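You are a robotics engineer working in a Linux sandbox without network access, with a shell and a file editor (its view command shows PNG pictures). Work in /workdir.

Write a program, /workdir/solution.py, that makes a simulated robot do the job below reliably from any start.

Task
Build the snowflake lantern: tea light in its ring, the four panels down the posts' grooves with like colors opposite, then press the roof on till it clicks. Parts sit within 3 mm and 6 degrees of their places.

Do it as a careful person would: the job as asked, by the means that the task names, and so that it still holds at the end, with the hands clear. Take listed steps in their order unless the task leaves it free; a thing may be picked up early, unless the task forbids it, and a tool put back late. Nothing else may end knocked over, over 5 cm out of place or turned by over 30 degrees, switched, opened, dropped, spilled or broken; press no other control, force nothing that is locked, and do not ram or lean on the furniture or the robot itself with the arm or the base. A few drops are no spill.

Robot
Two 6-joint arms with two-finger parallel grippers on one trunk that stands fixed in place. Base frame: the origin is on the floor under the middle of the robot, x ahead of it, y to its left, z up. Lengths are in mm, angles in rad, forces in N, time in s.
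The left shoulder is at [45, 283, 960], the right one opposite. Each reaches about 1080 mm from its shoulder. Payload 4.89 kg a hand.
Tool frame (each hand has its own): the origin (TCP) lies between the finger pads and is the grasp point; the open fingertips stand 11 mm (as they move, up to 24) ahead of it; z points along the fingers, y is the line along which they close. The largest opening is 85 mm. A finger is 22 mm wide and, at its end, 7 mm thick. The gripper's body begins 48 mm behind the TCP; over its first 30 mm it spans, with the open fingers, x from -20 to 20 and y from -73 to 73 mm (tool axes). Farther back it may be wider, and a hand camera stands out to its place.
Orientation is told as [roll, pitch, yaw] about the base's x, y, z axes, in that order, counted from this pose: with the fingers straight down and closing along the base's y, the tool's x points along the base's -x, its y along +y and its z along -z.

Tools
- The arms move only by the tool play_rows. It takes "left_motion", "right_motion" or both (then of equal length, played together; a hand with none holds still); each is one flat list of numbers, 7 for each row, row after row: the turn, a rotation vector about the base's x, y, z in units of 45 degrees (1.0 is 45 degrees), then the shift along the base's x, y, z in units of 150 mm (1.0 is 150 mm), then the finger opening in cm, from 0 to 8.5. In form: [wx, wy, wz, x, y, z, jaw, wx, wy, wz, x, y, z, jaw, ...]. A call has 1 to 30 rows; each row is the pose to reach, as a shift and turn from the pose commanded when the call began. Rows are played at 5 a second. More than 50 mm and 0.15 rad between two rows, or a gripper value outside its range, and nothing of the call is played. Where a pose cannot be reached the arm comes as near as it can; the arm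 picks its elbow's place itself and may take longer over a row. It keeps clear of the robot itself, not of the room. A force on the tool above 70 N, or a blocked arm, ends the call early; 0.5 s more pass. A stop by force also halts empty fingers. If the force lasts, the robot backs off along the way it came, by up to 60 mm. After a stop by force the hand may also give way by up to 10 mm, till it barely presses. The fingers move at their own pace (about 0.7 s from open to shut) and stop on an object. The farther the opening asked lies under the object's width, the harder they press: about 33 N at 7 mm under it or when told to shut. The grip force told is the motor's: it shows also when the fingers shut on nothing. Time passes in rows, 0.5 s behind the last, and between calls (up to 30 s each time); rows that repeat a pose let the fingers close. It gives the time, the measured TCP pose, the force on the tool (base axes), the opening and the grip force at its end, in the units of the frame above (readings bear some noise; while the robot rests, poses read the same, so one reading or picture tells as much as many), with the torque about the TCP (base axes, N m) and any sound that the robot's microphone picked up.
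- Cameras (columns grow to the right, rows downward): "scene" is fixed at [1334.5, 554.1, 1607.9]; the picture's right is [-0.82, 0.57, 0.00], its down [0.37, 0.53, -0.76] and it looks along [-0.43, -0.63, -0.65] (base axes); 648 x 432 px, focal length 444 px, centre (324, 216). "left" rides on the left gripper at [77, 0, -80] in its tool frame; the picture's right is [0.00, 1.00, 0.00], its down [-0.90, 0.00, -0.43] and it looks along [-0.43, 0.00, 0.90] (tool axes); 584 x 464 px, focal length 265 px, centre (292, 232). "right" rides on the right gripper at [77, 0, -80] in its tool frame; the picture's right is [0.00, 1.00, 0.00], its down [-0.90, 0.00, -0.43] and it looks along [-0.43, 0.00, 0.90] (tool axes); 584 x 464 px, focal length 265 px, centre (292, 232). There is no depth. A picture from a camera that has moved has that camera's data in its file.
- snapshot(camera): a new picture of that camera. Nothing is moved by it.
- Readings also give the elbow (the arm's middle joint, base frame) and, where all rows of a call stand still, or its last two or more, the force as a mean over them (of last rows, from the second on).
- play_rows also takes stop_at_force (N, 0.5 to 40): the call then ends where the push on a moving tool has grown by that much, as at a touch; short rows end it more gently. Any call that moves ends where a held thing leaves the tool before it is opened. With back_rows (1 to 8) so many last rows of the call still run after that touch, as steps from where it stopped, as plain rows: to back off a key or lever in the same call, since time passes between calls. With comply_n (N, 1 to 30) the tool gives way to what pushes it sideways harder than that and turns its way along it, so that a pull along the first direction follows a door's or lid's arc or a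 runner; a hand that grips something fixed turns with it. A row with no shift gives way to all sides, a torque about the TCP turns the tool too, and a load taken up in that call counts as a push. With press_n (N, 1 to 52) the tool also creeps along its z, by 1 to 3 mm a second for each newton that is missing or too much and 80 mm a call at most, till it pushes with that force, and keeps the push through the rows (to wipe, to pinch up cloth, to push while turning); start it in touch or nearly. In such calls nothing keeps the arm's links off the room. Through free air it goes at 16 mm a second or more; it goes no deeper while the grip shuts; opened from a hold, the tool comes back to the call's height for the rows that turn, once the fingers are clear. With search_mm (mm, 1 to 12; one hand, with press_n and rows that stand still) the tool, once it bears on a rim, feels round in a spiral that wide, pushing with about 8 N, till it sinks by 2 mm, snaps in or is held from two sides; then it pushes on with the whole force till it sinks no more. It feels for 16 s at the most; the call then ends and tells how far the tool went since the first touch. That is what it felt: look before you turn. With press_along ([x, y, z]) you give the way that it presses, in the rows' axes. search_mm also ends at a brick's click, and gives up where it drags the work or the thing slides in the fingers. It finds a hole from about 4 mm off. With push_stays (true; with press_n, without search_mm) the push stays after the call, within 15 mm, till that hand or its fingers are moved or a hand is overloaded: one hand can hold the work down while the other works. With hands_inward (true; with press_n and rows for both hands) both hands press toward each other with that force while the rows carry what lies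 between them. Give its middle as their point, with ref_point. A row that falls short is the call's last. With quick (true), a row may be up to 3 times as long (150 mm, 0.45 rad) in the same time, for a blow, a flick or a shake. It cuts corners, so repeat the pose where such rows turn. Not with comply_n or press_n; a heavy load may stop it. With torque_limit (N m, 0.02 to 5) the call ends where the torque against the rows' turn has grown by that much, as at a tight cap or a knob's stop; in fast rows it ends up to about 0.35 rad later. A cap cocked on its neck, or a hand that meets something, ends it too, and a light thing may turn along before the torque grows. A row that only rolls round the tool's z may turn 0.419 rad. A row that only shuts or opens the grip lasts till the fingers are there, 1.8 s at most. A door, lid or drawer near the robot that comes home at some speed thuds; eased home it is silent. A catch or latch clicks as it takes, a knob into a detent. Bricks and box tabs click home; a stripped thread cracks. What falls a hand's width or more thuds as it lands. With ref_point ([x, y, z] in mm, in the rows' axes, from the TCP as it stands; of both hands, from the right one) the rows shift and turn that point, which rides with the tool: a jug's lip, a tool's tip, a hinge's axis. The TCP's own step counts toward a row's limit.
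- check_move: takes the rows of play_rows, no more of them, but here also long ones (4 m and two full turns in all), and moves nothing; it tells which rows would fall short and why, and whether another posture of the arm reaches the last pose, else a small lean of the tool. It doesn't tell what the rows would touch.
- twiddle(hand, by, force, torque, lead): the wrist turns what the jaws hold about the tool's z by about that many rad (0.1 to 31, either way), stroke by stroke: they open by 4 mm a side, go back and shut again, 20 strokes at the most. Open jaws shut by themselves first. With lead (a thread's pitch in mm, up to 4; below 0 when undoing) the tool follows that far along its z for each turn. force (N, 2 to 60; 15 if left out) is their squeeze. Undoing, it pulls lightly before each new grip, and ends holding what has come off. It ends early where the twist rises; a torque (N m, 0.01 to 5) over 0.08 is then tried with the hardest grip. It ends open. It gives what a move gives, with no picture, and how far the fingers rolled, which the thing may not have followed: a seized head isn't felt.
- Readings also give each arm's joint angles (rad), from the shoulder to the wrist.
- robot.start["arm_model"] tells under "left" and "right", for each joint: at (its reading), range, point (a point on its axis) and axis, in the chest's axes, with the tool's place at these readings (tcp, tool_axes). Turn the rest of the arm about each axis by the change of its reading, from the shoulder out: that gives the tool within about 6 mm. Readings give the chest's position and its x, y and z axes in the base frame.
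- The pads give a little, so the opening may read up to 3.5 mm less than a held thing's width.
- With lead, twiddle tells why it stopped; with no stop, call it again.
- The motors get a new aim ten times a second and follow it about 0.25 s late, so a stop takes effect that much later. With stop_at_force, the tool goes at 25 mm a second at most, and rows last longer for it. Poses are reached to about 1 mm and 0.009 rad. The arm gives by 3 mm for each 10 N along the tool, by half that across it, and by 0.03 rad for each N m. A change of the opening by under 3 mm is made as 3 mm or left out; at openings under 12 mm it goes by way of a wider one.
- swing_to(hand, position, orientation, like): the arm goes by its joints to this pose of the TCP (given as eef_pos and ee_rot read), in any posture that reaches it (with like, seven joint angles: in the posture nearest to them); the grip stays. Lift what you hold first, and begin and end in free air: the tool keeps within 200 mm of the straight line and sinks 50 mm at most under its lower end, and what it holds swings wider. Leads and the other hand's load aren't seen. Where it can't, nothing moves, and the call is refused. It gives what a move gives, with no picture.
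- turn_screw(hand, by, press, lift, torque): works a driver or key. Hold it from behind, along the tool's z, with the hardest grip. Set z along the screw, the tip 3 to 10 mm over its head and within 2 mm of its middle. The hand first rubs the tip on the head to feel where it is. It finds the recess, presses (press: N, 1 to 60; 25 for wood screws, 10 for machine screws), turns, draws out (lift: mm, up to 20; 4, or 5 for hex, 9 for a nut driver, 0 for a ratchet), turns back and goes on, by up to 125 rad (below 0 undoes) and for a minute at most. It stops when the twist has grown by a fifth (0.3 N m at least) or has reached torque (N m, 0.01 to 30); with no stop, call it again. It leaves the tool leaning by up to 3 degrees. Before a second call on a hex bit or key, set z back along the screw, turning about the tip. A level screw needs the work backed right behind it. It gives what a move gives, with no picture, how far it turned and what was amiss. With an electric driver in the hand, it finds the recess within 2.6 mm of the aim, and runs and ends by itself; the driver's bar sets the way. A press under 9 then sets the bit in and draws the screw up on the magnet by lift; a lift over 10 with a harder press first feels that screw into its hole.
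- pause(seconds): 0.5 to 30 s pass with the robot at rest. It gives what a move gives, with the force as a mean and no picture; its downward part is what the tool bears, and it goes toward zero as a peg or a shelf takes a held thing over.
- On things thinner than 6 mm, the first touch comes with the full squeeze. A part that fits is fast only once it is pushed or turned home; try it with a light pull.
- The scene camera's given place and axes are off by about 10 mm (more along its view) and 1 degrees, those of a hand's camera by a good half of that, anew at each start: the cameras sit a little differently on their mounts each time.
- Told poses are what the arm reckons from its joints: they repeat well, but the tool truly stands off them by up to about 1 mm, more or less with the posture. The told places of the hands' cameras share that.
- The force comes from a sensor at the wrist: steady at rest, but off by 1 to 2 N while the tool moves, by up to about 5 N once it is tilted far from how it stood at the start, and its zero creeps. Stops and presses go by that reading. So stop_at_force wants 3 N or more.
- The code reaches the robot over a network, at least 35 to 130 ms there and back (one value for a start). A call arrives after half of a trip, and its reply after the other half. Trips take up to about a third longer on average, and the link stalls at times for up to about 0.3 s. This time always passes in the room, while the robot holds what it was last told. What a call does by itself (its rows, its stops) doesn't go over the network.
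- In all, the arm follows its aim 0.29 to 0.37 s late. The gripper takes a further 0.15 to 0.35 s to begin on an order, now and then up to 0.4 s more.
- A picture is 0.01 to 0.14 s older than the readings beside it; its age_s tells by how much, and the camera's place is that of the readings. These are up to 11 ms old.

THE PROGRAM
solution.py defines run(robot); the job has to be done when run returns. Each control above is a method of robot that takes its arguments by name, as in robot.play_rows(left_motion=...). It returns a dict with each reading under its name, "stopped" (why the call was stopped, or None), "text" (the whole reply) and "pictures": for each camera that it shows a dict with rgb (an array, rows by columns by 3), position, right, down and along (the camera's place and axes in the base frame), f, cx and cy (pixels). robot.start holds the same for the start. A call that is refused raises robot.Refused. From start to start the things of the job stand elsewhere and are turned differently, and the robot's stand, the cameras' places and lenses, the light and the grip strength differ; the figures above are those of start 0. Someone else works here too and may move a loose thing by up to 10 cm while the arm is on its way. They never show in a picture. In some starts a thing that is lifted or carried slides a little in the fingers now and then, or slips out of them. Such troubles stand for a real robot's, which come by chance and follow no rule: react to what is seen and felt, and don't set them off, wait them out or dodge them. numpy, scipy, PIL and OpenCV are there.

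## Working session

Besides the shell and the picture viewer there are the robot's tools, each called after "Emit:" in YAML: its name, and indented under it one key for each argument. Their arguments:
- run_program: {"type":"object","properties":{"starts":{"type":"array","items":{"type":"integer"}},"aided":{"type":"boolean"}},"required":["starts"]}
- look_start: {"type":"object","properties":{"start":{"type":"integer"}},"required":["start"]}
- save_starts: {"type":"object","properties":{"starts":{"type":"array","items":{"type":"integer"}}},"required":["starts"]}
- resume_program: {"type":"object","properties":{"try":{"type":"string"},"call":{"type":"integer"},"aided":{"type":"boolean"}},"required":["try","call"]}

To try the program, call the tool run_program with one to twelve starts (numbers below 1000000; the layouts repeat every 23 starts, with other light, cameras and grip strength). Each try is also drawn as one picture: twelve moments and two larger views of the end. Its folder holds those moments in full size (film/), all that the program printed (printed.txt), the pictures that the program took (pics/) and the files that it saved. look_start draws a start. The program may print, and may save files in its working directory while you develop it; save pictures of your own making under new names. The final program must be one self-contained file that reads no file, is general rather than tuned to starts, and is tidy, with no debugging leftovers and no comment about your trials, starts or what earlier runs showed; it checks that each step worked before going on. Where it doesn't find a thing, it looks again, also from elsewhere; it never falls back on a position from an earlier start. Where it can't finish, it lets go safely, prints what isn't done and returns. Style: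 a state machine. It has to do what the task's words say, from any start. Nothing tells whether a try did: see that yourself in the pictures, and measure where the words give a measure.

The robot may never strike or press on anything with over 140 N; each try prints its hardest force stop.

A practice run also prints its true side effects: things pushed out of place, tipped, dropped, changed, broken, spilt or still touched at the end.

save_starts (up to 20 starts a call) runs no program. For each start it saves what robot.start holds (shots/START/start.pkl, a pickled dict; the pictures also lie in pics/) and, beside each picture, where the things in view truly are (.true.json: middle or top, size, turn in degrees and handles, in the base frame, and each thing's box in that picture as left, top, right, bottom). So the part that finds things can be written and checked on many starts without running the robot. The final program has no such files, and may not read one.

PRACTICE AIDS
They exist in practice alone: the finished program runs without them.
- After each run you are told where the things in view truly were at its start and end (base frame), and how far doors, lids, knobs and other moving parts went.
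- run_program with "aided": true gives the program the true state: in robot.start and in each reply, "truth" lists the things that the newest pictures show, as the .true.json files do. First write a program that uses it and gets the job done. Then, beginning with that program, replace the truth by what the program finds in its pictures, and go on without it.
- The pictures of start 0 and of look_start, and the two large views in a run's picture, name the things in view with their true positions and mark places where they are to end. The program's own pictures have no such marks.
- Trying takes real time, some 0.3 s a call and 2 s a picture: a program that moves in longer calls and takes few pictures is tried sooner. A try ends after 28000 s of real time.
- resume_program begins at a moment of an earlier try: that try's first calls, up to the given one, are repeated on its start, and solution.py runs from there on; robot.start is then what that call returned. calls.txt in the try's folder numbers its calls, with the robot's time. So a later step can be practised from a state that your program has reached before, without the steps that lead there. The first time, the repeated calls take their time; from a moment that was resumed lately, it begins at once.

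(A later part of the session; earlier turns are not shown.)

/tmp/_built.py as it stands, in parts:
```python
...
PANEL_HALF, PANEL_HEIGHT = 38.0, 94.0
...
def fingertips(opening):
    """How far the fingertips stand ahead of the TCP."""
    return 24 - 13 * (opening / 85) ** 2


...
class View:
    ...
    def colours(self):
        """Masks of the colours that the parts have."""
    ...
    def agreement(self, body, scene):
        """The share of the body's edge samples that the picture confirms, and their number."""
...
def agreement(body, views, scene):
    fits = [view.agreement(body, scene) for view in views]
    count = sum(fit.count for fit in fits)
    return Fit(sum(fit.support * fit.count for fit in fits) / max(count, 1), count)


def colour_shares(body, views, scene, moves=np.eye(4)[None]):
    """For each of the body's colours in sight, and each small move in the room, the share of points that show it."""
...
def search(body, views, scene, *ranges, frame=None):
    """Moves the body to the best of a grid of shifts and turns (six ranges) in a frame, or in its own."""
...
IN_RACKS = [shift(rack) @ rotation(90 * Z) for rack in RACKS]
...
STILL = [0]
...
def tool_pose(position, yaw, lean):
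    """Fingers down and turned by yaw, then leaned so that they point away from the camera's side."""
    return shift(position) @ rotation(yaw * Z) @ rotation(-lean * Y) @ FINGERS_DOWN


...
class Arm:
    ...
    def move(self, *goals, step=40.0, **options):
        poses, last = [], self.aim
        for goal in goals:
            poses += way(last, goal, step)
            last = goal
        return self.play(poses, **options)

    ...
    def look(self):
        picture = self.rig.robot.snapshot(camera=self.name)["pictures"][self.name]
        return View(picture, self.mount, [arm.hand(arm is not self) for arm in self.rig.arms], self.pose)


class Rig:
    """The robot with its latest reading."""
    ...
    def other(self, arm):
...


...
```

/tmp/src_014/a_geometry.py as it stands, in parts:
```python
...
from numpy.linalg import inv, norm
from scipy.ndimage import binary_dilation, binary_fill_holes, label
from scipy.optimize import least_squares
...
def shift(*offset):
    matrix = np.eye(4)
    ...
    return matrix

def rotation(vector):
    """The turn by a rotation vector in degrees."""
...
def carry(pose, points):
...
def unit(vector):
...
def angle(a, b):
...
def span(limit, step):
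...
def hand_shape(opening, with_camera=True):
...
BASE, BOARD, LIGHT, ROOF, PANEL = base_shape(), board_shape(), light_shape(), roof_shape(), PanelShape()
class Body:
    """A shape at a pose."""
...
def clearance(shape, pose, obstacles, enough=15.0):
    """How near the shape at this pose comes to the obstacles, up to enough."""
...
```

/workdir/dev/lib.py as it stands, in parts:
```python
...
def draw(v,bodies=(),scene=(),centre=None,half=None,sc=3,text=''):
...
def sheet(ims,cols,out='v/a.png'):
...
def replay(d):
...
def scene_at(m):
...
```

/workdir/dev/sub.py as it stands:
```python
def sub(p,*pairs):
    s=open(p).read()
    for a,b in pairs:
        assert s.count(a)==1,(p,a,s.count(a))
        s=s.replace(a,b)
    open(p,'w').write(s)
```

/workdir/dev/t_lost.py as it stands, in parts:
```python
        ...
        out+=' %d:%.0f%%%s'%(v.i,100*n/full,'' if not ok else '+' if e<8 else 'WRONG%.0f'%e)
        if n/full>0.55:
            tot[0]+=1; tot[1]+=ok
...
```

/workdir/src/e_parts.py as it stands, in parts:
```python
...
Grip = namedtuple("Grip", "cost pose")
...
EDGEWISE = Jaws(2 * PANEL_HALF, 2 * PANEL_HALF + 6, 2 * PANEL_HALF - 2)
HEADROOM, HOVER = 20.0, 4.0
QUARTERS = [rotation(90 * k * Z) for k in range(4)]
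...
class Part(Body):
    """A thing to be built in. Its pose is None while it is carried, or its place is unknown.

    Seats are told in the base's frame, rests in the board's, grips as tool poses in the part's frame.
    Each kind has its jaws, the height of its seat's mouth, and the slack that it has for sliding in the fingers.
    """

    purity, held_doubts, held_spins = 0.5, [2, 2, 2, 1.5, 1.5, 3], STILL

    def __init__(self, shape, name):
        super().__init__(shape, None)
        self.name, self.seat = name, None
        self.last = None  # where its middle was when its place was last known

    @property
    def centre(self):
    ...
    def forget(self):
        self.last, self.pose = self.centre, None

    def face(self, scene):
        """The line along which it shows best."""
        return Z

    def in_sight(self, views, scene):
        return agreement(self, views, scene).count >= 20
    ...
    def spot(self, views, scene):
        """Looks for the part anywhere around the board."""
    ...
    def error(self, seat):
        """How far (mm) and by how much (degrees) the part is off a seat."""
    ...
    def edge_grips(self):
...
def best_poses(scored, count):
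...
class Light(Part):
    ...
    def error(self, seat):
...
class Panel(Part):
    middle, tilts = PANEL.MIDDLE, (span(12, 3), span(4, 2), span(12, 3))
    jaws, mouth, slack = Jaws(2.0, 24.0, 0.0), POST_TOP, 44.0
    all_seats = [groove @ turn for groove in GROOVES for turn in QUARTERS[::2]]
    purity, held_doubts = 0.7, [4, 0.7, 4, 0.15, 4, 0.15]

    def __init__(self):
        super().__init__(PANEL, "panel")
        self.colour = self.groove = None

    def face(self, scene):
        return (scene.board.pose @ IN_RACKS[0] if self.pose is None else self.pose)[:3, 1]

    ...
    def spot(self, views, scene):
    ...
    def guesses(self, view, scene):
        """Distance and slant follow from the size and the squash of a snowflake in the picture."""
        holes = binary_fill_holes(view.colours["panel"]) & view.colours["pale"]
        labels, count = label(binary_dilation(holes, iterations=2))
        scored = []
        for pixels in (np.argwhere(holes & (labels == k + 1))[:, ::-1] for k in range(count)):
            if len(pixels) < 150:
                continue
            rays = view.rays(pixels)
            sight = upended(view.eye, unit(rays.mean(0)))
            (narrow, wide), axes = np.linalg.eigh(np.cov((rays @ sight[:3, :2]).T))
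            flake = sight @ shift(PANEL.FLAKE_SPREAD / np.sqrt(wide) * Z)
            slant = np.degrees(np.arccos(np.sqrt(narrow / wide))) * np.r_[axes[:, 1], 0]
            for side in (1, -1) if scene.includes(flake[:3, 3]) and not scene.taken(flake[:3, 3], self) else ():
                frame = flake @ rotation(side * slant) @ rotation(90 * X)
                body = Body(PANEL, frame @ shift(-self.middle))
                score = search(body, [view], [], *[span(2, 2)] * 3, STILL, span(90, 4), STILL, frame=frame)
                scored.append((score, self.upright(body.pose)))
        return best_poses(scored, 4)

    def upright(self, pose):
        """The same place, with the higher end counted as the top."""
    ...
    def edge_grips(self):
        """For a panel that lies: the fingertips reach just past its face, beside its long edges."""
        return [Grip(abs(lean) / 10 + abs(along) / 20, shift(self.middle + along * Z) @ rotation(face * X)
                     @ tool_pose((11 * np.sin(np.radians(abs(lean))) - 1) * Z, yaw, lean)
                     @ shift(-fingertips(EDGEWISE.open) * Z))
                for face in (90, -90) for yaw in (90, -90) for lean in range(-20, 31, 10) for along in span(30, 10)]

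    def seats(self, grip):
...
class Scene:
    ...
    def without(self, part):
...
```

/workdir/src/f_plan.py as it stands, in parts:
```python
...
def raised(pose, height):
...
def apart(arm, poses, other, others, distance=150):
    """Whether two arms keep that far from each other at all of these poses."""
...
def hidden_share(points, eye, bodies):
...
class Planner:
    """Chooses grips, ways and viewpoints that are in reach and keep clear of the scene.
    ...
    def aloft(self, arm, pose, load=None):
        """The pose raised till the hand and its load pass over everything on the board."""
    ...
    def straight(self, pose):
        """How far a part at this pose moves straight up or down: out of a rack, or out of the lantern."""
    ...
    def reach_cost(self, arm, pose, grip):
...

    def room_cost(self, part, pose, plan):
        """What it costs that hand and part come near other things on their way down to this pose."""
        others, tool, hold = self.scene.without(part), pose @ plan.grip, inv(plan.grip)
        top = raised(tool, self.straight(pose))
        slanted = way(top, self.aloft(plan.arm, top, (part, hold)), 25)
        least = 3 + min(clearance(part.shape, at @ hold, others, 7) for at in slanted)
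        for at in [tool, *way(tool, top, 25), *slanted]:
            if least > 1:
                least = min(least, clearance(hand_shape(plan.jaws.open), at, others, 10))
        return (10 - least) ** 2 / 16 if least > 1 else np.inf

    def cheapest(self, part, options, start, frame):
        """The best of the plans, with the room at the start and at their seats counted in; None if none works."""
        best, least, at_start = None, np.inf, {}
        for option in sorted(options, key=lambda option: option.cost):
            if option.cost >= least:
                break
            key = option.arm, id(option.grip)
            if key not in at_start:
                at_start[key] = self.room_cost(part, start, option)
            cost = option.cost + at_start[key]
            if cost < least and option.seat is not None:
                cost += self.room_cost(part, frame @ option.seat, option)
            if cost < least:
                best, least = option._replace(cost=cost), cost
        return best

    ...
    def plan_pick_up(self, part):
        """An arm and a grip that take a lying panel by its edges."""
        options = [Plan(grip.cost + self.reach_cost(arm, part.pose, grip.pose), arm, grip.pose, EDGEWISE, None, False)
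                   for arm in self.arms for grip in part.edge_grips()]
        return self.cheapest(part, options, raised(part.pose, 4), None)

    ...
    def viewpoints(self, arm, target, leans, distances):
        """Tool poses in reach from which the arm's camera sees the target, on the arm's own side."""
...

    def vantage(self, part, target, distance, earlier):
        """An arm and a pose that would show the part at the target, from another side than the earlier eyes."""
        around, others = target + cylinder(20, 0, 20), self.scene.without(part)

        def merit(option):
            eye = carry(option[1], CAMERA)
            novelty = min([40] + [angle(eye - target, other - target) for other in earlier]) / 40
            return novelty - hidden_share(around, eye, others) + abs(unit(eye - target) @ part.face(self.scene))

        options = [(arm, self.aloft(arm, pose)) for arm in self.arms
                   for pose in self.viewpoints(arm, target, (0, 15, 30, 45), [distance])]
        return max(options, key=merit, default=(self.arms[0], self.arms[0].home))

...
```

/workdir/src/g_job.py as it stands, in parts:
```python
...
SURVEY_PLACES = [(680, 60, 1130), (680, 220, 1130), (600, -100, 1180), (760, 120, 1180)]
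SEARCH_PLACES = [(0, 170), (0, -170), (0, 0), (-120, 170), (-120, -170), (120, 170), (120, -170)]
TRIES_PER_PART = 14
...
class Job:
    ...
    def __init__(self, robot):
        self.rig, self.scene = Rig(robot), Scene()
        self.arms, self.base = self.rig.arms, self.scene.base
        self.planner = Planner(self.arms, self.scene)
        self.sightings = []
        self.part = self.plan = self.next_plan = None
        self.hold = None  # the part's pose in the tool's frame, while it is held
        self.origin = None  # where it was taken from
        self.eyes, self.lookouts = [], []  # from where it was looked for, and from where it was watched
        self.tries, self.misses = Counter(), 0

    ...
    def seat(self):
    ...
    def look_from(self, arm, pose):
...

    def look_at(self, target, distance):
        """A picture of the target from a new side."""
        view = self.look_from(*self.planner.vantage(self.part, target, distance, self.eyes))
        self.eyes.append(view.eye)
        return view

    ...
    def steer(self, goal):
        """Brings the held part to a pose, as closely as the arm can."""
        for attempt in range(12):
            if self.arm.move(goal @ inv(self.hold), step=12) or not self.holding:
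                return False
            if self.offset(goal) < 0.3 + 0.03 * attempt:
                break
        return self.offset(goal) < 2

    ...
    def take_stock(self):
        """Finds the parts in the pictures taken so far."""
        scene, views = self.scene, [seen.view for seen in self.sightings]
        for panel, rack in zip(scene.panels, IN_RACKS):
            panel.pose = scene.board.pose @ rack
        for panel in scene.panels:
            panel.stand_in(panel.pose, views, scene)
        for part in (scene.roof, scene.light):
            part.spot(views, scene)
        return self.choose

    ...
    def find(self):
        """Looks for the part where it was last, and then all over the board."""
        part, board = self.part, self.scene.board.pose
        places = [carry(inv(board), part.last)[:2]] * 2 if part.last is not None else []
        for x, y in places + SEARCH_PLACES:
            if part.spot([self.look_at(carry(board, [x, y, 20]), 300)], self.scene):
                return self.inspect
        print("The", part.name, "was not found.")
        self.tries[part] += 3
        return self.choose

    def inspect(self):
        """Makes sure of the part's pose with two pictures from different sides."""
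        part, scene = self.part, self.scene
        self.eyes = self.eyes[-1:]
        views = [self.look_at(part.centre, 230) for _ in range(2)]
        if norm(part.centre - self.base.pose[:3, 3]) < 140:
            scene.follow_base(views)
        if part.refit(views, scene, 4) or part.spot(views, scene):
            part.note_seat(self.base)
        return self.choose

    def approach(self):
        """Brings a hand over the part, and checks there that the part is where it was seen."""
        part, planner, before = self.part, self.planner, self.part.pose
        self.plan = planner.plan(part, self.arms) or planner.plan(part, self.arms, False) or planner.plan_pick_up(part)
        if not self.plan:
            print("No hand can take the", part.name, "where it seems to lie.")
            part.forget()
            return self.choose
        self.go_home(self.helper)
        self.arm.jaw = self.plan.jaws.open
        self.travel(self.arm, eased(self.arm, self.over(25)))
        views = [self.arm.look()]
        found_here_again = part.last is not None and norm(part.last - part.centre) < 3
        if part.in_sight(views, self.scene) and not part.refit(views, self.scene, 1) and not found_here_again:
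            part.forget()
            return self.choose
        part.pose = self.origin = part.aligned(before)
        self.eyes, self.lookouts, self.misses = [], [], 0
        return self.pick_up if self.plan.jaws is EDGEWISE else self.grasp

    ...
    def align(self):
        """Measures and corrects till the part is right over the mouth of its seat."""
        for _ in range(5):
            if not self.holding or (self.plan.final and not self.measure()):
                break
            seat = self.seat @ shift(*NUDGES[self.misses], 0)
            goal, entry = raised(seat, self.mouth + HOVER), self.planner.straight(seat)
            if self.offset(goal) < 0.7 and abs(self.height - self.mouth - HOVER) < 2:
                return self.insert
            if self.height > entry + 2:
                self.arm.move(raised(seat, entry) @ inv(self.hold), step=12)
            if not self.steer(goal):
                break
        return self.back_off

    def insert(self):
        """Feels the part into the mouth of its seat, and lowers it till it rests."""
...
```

View /workdir/v/a.png

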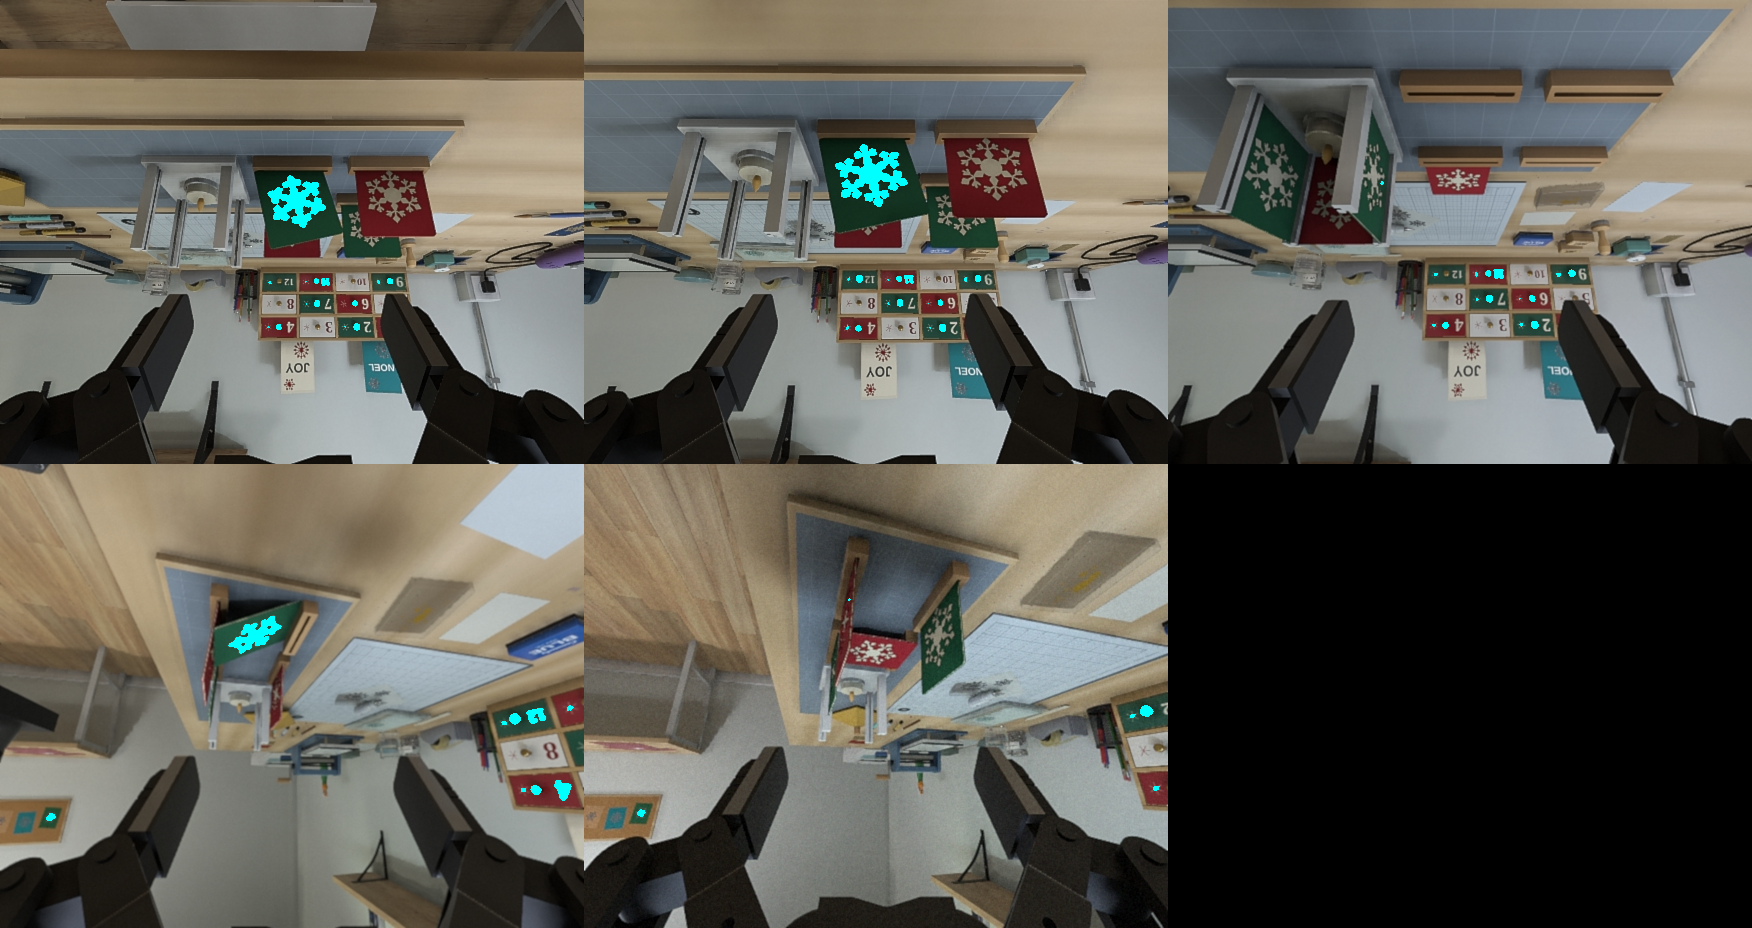

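```bash
cd /workdir; python3 - <<'EOF'
import sys; sys.path.insert(0,'dev')
from sub import sub
sub('src/a_geometry.py',("binary_dilation, binary_fill_holes, label","binary_dilation, binary_erosion, binary_fill_holes, label"))
sub('src/e_parts.py',
('''        holes = binary_fill_holes(view.colours["panel"]) & view.colours["pale"]
''','''        sheets = binary_fill_holes(binary_dilation(view.colours["panel"], iterations=2))
        holes = binary_erosion(sheets, iterations=4) & view.colours["pale"]
'''),
('''                frame = flake @ rotation(side * slant) @ rotation(90 * X)
                body = Body(PANEL, frame @ shift(-self.middle))
                score = search(body, [view], [], *[span(2, 2)] * 3, STILL, span(90, 4), STILL, frame=frame)
                scored.append((score, self.upright(body.pose)))
        return best_poses(scored, 4)
''','''                for spin in (0, 60, 120):
                    frame = flake @ rotation(side * slant) @ rotation(90 * X) @ rotation(spin * Y)
                    body = Body(PANEL, frame @ shift(-self.middle))
                    score = search(body, [view], [], *[span(2, 2)] * 3, STILL, span(30, 3), STILL, frame=frame)
                    scored.append((score, self.upright(body.pose)))
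        return best_poses(scored, 6)
'''),
('''        self.last = None  # where its middle was when its place was last known
''','''        self.last = None  # the pose that it had before its place became unknown
'''),
("        self.last, self.pose = self.centre, None\n","        self.last, self.pose = self.pose, None\n"),
('''    def face(self, scene):
        """The line along which it shows best."""
        return Z

''',''),
('''    def face(self, scene):
        return (scene.board.pose @ IN_RACKS[0] if self.pose is None else self.pose)[:3, 1]

''',''),
('''    purity, held_doubts, held_spins = 0.5,''','''    face = Z  # the line along which it shows best
    purity, held_doubts, held_spins = 0.5,'''),
("    purity, held_doubts = 0.7,","    face, purity, held_doubts = Y, 0.7,"))
sub('src/f_plan.py',
('''    def room_cost(self, part, pose, plan):
        """What it costs that hand and part come near other things on their way down to this pose."""
''','''    def room_cost(self, part, pose, plan, grazing=0):
        """What it costs that hand and part come near other things on their way to this pose, or from it."""
'''),
("least = 3 + min(clearance(part.shape, at @ hold, others, 7) for at in slanted)","least = grazing + min(clearance(part.shape, at @ hold, others, 10 - grazing) for at in slanted)"),
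("self.room_cost(part, start, option)","self.room_cost(part, start, option, grazing=3)"),
('''    def vantage(self, part, target, distance, earlier):
        """An arm and a pose that would show the part at the target, from another side than the earlier eyes."""
''','''    def vantage(self, part, target, face, distance, earlier):
        """An arm and a pose that would show the part at the target, near the face's line and unlike earlier sights."""
'''),
('''            novelty = min([40] + [angle(eye - target, other - target) for other in earlier]) / 40
            return novelty - hidden_share(around, eye, others) + abs(unit(eye - target) @ part.face(self.scene))

        options = [(arm, self.aloft(arm, pose)) for arm in self.arms
                   for pose in self.viewpoints(arm, target, (0, 15, 30, 45), [distance])]
''','''            novelty = min([35] + [angle(eye - target, sight) for sight in earlier]) / 35
            return novelty - 2 * hidden_share(around, eye, others) + min(0.9, abs(unit(eye - target) @ face))

        options = [(arm, self.aloft(arm, pose)) for arm, other in (self.arms, self.arms[::-1])
                   for pose in self.viewpoints(arm, target, (0, 15, 30, 45), [distance])
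                   if apart(arm, [pose], other, [other.home])]
'''))
sub('src/g_job.py',
("SEARCH_PLACES = [(0, 170), (0, -170), (0, 0), (-120, 170), (-120, -170), (120, 170), (120, -170)]",
 "SEARCH_PLACES = list(itertools.product((0, -120, 120), (115, 230, 0, -115, -230), [20]))"),
('''        self.eyes, self.lookouts = [], []  # from where it was looked for, and from where it was watched
''','''        self.sights = defaultdict(list)  # for each place, the sides from which it was searched
        self.lookouts = []  # from where the held part was watched
'''),
('''    def look_at(self, target, distance):
        """A picture of the target from a new side."""
        view = self.look_from(*self.planner.vantage(self.part, target, distance, self.eyes))
        self.eyes.append(view.eye)
''','''    def look_at(self, target, face, distance):
        """A picture of the target from a new side."""
        sights = self.sights[tuple(np.rint(target / 30))]
        view = self.look_from(*self.planner.vantage(self.part, target, face, distance, sights))
        sights.append(view.eye - target)
'''),
('''        places = [carry(inv(board), part.last)[:2]] * 2 if part.last is not None else []
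        for x, y in places + SEARCH_PLACES:
            if part.spot([self.look_at(carry(board, [x, y, 20]), 300)], self.scene):
                return self.inspect
''','''        looks = [(target, Z) for target in carry(board, SEARCH_PLACES)]
        if part.last is not None:
            under = np.r_[carry(part.last, part.middle)[:2], board[2, 3] + part.middle[2]]
            looks.sort(key=lambda look: norm(look[0] - under))
            looks.insert(0, (under, part.last[:3, :3] @ part.face))
        for target, face in looks:
            if part.spot([self.look_at(target, face, 300)], self.scene):
                return self.inspect
'''),
('''        self.eyes = self.eyes[-1:]
        views = [self.look_at(part.centre, 230) for _ in range(2)]
''','''        self.sights.clear()
        views = [self.look_at(part.centre, part.pose[:3, :3] @ part.face, 230) for _ in range(2)]
'''),
("norm(part.last - part.centre) < 3","part.error(part.last)[0] < 3"),
("        self.eyes, self.lookouts, self.misses = [], [], 0\n","        self.lookouts, self.misses = [], 0\n"),
('''            panel.pose = scene.board.pose @ rack
''','''            panel.pose = panel.last = scene.board.pose @ rack
'''),
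('''            if self.arm.move(goal @ inv(self.hold), step=12) or not self.holding:
''','''            if self.arm.move(goal @ inv(self.hold), step=12, stop_at_force=10) or not self.holding:
'''),
('''            goal, entry = raised(seat, self.mouth + HOVER), self.planner.straight(seat)
''','''            goal, entry = raised(seat, self.mouth + HOVER), raised(seat, self.planner.straight(seat))
'''),
('''            if self.height > entry + 2:
                self.arm.move(raised(seat, entry) @ inv(self.hold), step=12)
            if not self.steer(goal):
                break
''','''            over_posts = goal[2, 3] + 10 < entry[2, 3] < seat[2, 3] + self.height
            if (over_posts and not self.steer(entry)) or not self.steer(goal):
                break
'''))
EOF
python3 dev/t_lost.py '019_*' | grep -E "[5-9][0-9]%( |$)|100%( |$)|WRONG|^\["; cat > dev/t_plan2.py <<'EOF'
import sys; sys.path.insert(0,'dev')
from lib import *
class R:
    def __init__(s,st): s.start=st
d='runs/'+sys.argv[1]; log,marks,views=replay(d)
k,_,m=[m for m in marks if m[1]=='inspect' and m[2]['parts'][m[2]['part']] is not None and m[0]>int(sys.argv[2])][0]
S=scene_at(m); rig=Rig(R(log[0][2])); P=Planner(rig.arms,S); p=S.parts[m['part']]
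print(carry(inv(S.board.pose),p.centre),p.pose[:3,:3].T, P.plan_pick_up(p))
best=[]
for arm in rig.arms:
    for g in p.edge_grips():
        c=P.reach_cost(arm,p.pose,g.pose)
        if c<np.inf:
            tool=raised(p.pose,4)@g.pose
            best.append((clearance(hand_shape(82),tool,S.without(p)),arm.name,[round(clearance(hand_shape(82),tool,[b]),1) for b in S.without(p)],g.pose[2,3].round(),angle(tool[:3,2],-Z).round()))
for b in sorted(best)[::-1][:5]: print(b)
sheet([draw(v,[p],S,p.centre,150,2) for v in views if v.i<k][-2:],2)
EOF
python3 dev/t_plan2.py 019_start132 180
```

```text
019_start127 green panel [-45. 118.  54.] tilt 13  56:92%+ 59:92%WRONG9 62:92%+ 64:92%+
019_start128 green panel [  3. 224.  25.] tilt 76  128:41% 131:73%WRONG9 134:0% 136:0% 138:0% 140:0% 143:0% 146:70% 149:0% 152:94%+ 154:94%+ 156:94%+
019_start129 tea light [-114. -110.   18.] tilt 18  33:100%+ 35:100%WRONG8 38:100%+
019_start129 red panel [  2. 115.  28.] tilt 75  81:47%+ 84:65% 87:0% 90:0%WRONG96 93:0% 95:0%WRONG141 97:0% 99:100%WRONG9 102:100%+ 104:100%+
019_start131 green panel [ -4. 227.  24.] tilt 60  84:0% 87:38% 90:0% 92:0% 94:0%WRONG128 97:0% 99:0% 102:76% 105:0% 108:100%WRONG11 110:9% 112:100%WRONG9 114:100%+ 116:100%+
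019_start132 red panel [-10. 113.  11.] tilt 77  187:100%WRONG12 189:100%+ 191:100%+
019_start133 red panel [  6. 120.  17.] tilt 90  57:45% 60:32% 63:89%WRONG70 66:44% 69:0% 71:20% 73:23% 75:82% 78:3% 81:45% 83:41% 85:94%WRONG8 87:100%+ 90:83%WRONG43
019_start134 red panel [111. 111.  -1.] tilt 85  231:98%WRONG8 233:100%+ 236:100%+ 239:100%+
[75, 71]
[ -9.51 112.96  10.72] [[-0.01  1.   -0.01]
 [-0.23 -0.01 -0.97]
 [-0.97 -0.01  0.23]] None
(np.float64(-0.8252534539294061), 'right', [np.float64(4.1), np.float64(5.1), 15.0, np.float64(-0.8), np.float64(9.0), 15.0, 15.0], np.float64(73.0), np.float64(33.0))
(np.float64(-0.8424516892802529), 'right', [np.float64(7.6), np.float64(6.9), 15.0, np.float64(-0.8), np.float64(12.5), 15.0, 15.0], np.float64(65.0), np.float64(23.0))
(np.float64(-0.8424516892802529), 'left', [np.float64(7.6), np.float64(6.9), 15.0, np.float64(-0.8), np.float64(12.5), 15.0, 15.0], np.float64(65.0), np.float64(23.0))
(np.float64(-0.8426367589801487), 'right', [np.float64(0.8), np.float64(4.1), 15.0, np.float64(-0.8), 15.0, 15.0, 15.0], np.float64(75.0), np.float64(23.0))
(np.float64(-0.8426367589801487), 'left', [np.float64(0.8), np.float64(4.1), 15.0, np.float64(-0.8), 15.0, 15.0, 15.0], np.float64(75.0), np.float64(23.0))
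```

View /workdir/v/a.png

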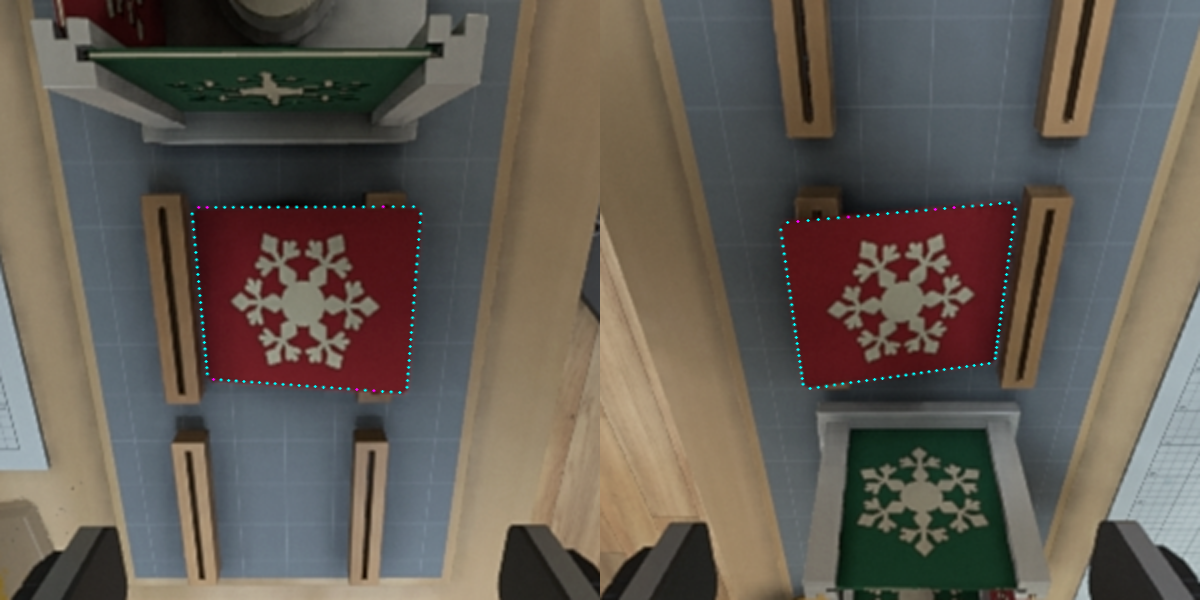

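```bash
cd /workdir; python3 - <<'EOF'
import sys; sys.path.insert(0,'dev')
from sub import sub
sub('src/e_parts.py',
('''        return [Grip(abs(lean) / 10 + abs(along) / 20, shift(self.middle + along * Z) @ rotation(face * X)
                     @ tool_pose((11 * np.sin(np.radians(abs(lean))) - 1) * Z, yaw, lean)
                     @ shift(-fingertips(EDGEWISE.open) * Z))
                for face in (90, -90) for yaw in (90, -90) for lean in range(-20, 31, 10) for along in span(30, 10)]
''','''        grips = []
        for lean, roll in itertools.product(range(-10, 31, 10), span(8, 4)):
            height = 11 * np.sin(np.radians(abs(lean))) - PANEL_HALF * np.sin(np.radians(abs(roll))) - 1
            tool = rotation(roll * Y) @ tool_pose([0, 0, 0], 90, lean) @ shift(-fingertips(EDGEWISE.open) * Z)
            grips += [Grip(abs(lean) / 10 + abs(roll) + abs(along) / 20,
                           shift(self.middle + along * Z) @ rotation(face * X) @ shift(height * Z) @ end @ tool)
                      for face in (90, -90) for end in QUARTERS[::2] for along in span(30, 10)]
        return grips
'''))
sub('src/f_plan.py',("raised(part.pose, 4), None","raised(part.pose, 3), None"))
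sub('dev/t_lost.py',("        if n/full>0.55:","        if ok and e>20: ims.append(draw(v,[p],S,p.centre,70,2,'W %s %d'%(d,v.i))); print(agreement(p,[v],S),colour_shares(p,[v],S))\n        if n/full>0.55:"))
EOF
python3 dev/t_plan2.py 019_start132 180 | head -9 | cut -c1-150; python3 dev/t_lost.py '019_start1[23][139]' | grep Fit
```

```text
[ -9.51 112.96  10.72] [[-0.01  1.   -0.01]
 [-0.23 -0.01 -0.97]
 [-0.97 -0.01  0.23]] Plan(cost=np.float64(12.45323366635274), arm=<lib.Arm object at 0x7f97b60741a0>, grip=array([[-0.02,  0.99, -0.14,  1.63],
       [ 0.17,  0.14,  0.98, -7.23],
       [ 0.98, -0.  , -0.17, 59.07],
       [ 0.  ,  0.  ,  0.  ,  1.  ]]), jaws=Jaws(width=76.0, open=82.0, shut=74.0), seat=None, final=False)
(np.float64(3.130129357722055), 'right', [np.float64(3.4), np.float64(3.9), 15.0, np.float64(3.1), 15.0, 15.0, 15.0], np.float64(59.0), np.float64(9.0
(np.float64(3.130129357722055), 'left', [np.float64(3.4), np.float64(3.9), 15.0, np.float64(3.1), 15.0, 15.0, 15.0], np.float64(59.0), np.float64(9.0)
(np.float64(2.9956820247699625), 'right', [np.float64(12.0), np.float64(3.0), 15.0, np.float64(3.2), 15.0, 15.0, 15.0], np.float64(49.0), np.float64(9
Fit(support=0.8805970149253731, count=67) {'pale': array([0.71]), 'panel': array([0.75])}
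Fit(support=0.5526315789473685, count=76) {'pale': array([0.76]), 'panel': array([0.77])}
Fit(support=0.75, count=68) {'pale': array([1.]), 'panel': array([0.88])}
Fit(support=0.7954545454545454, count=88) {'pale': array([0.85]), 'panel': array([0.7])}
Fit(support=1.0, count=34) {'pale': array([0.83]), 'panel': array([0.92])}
```

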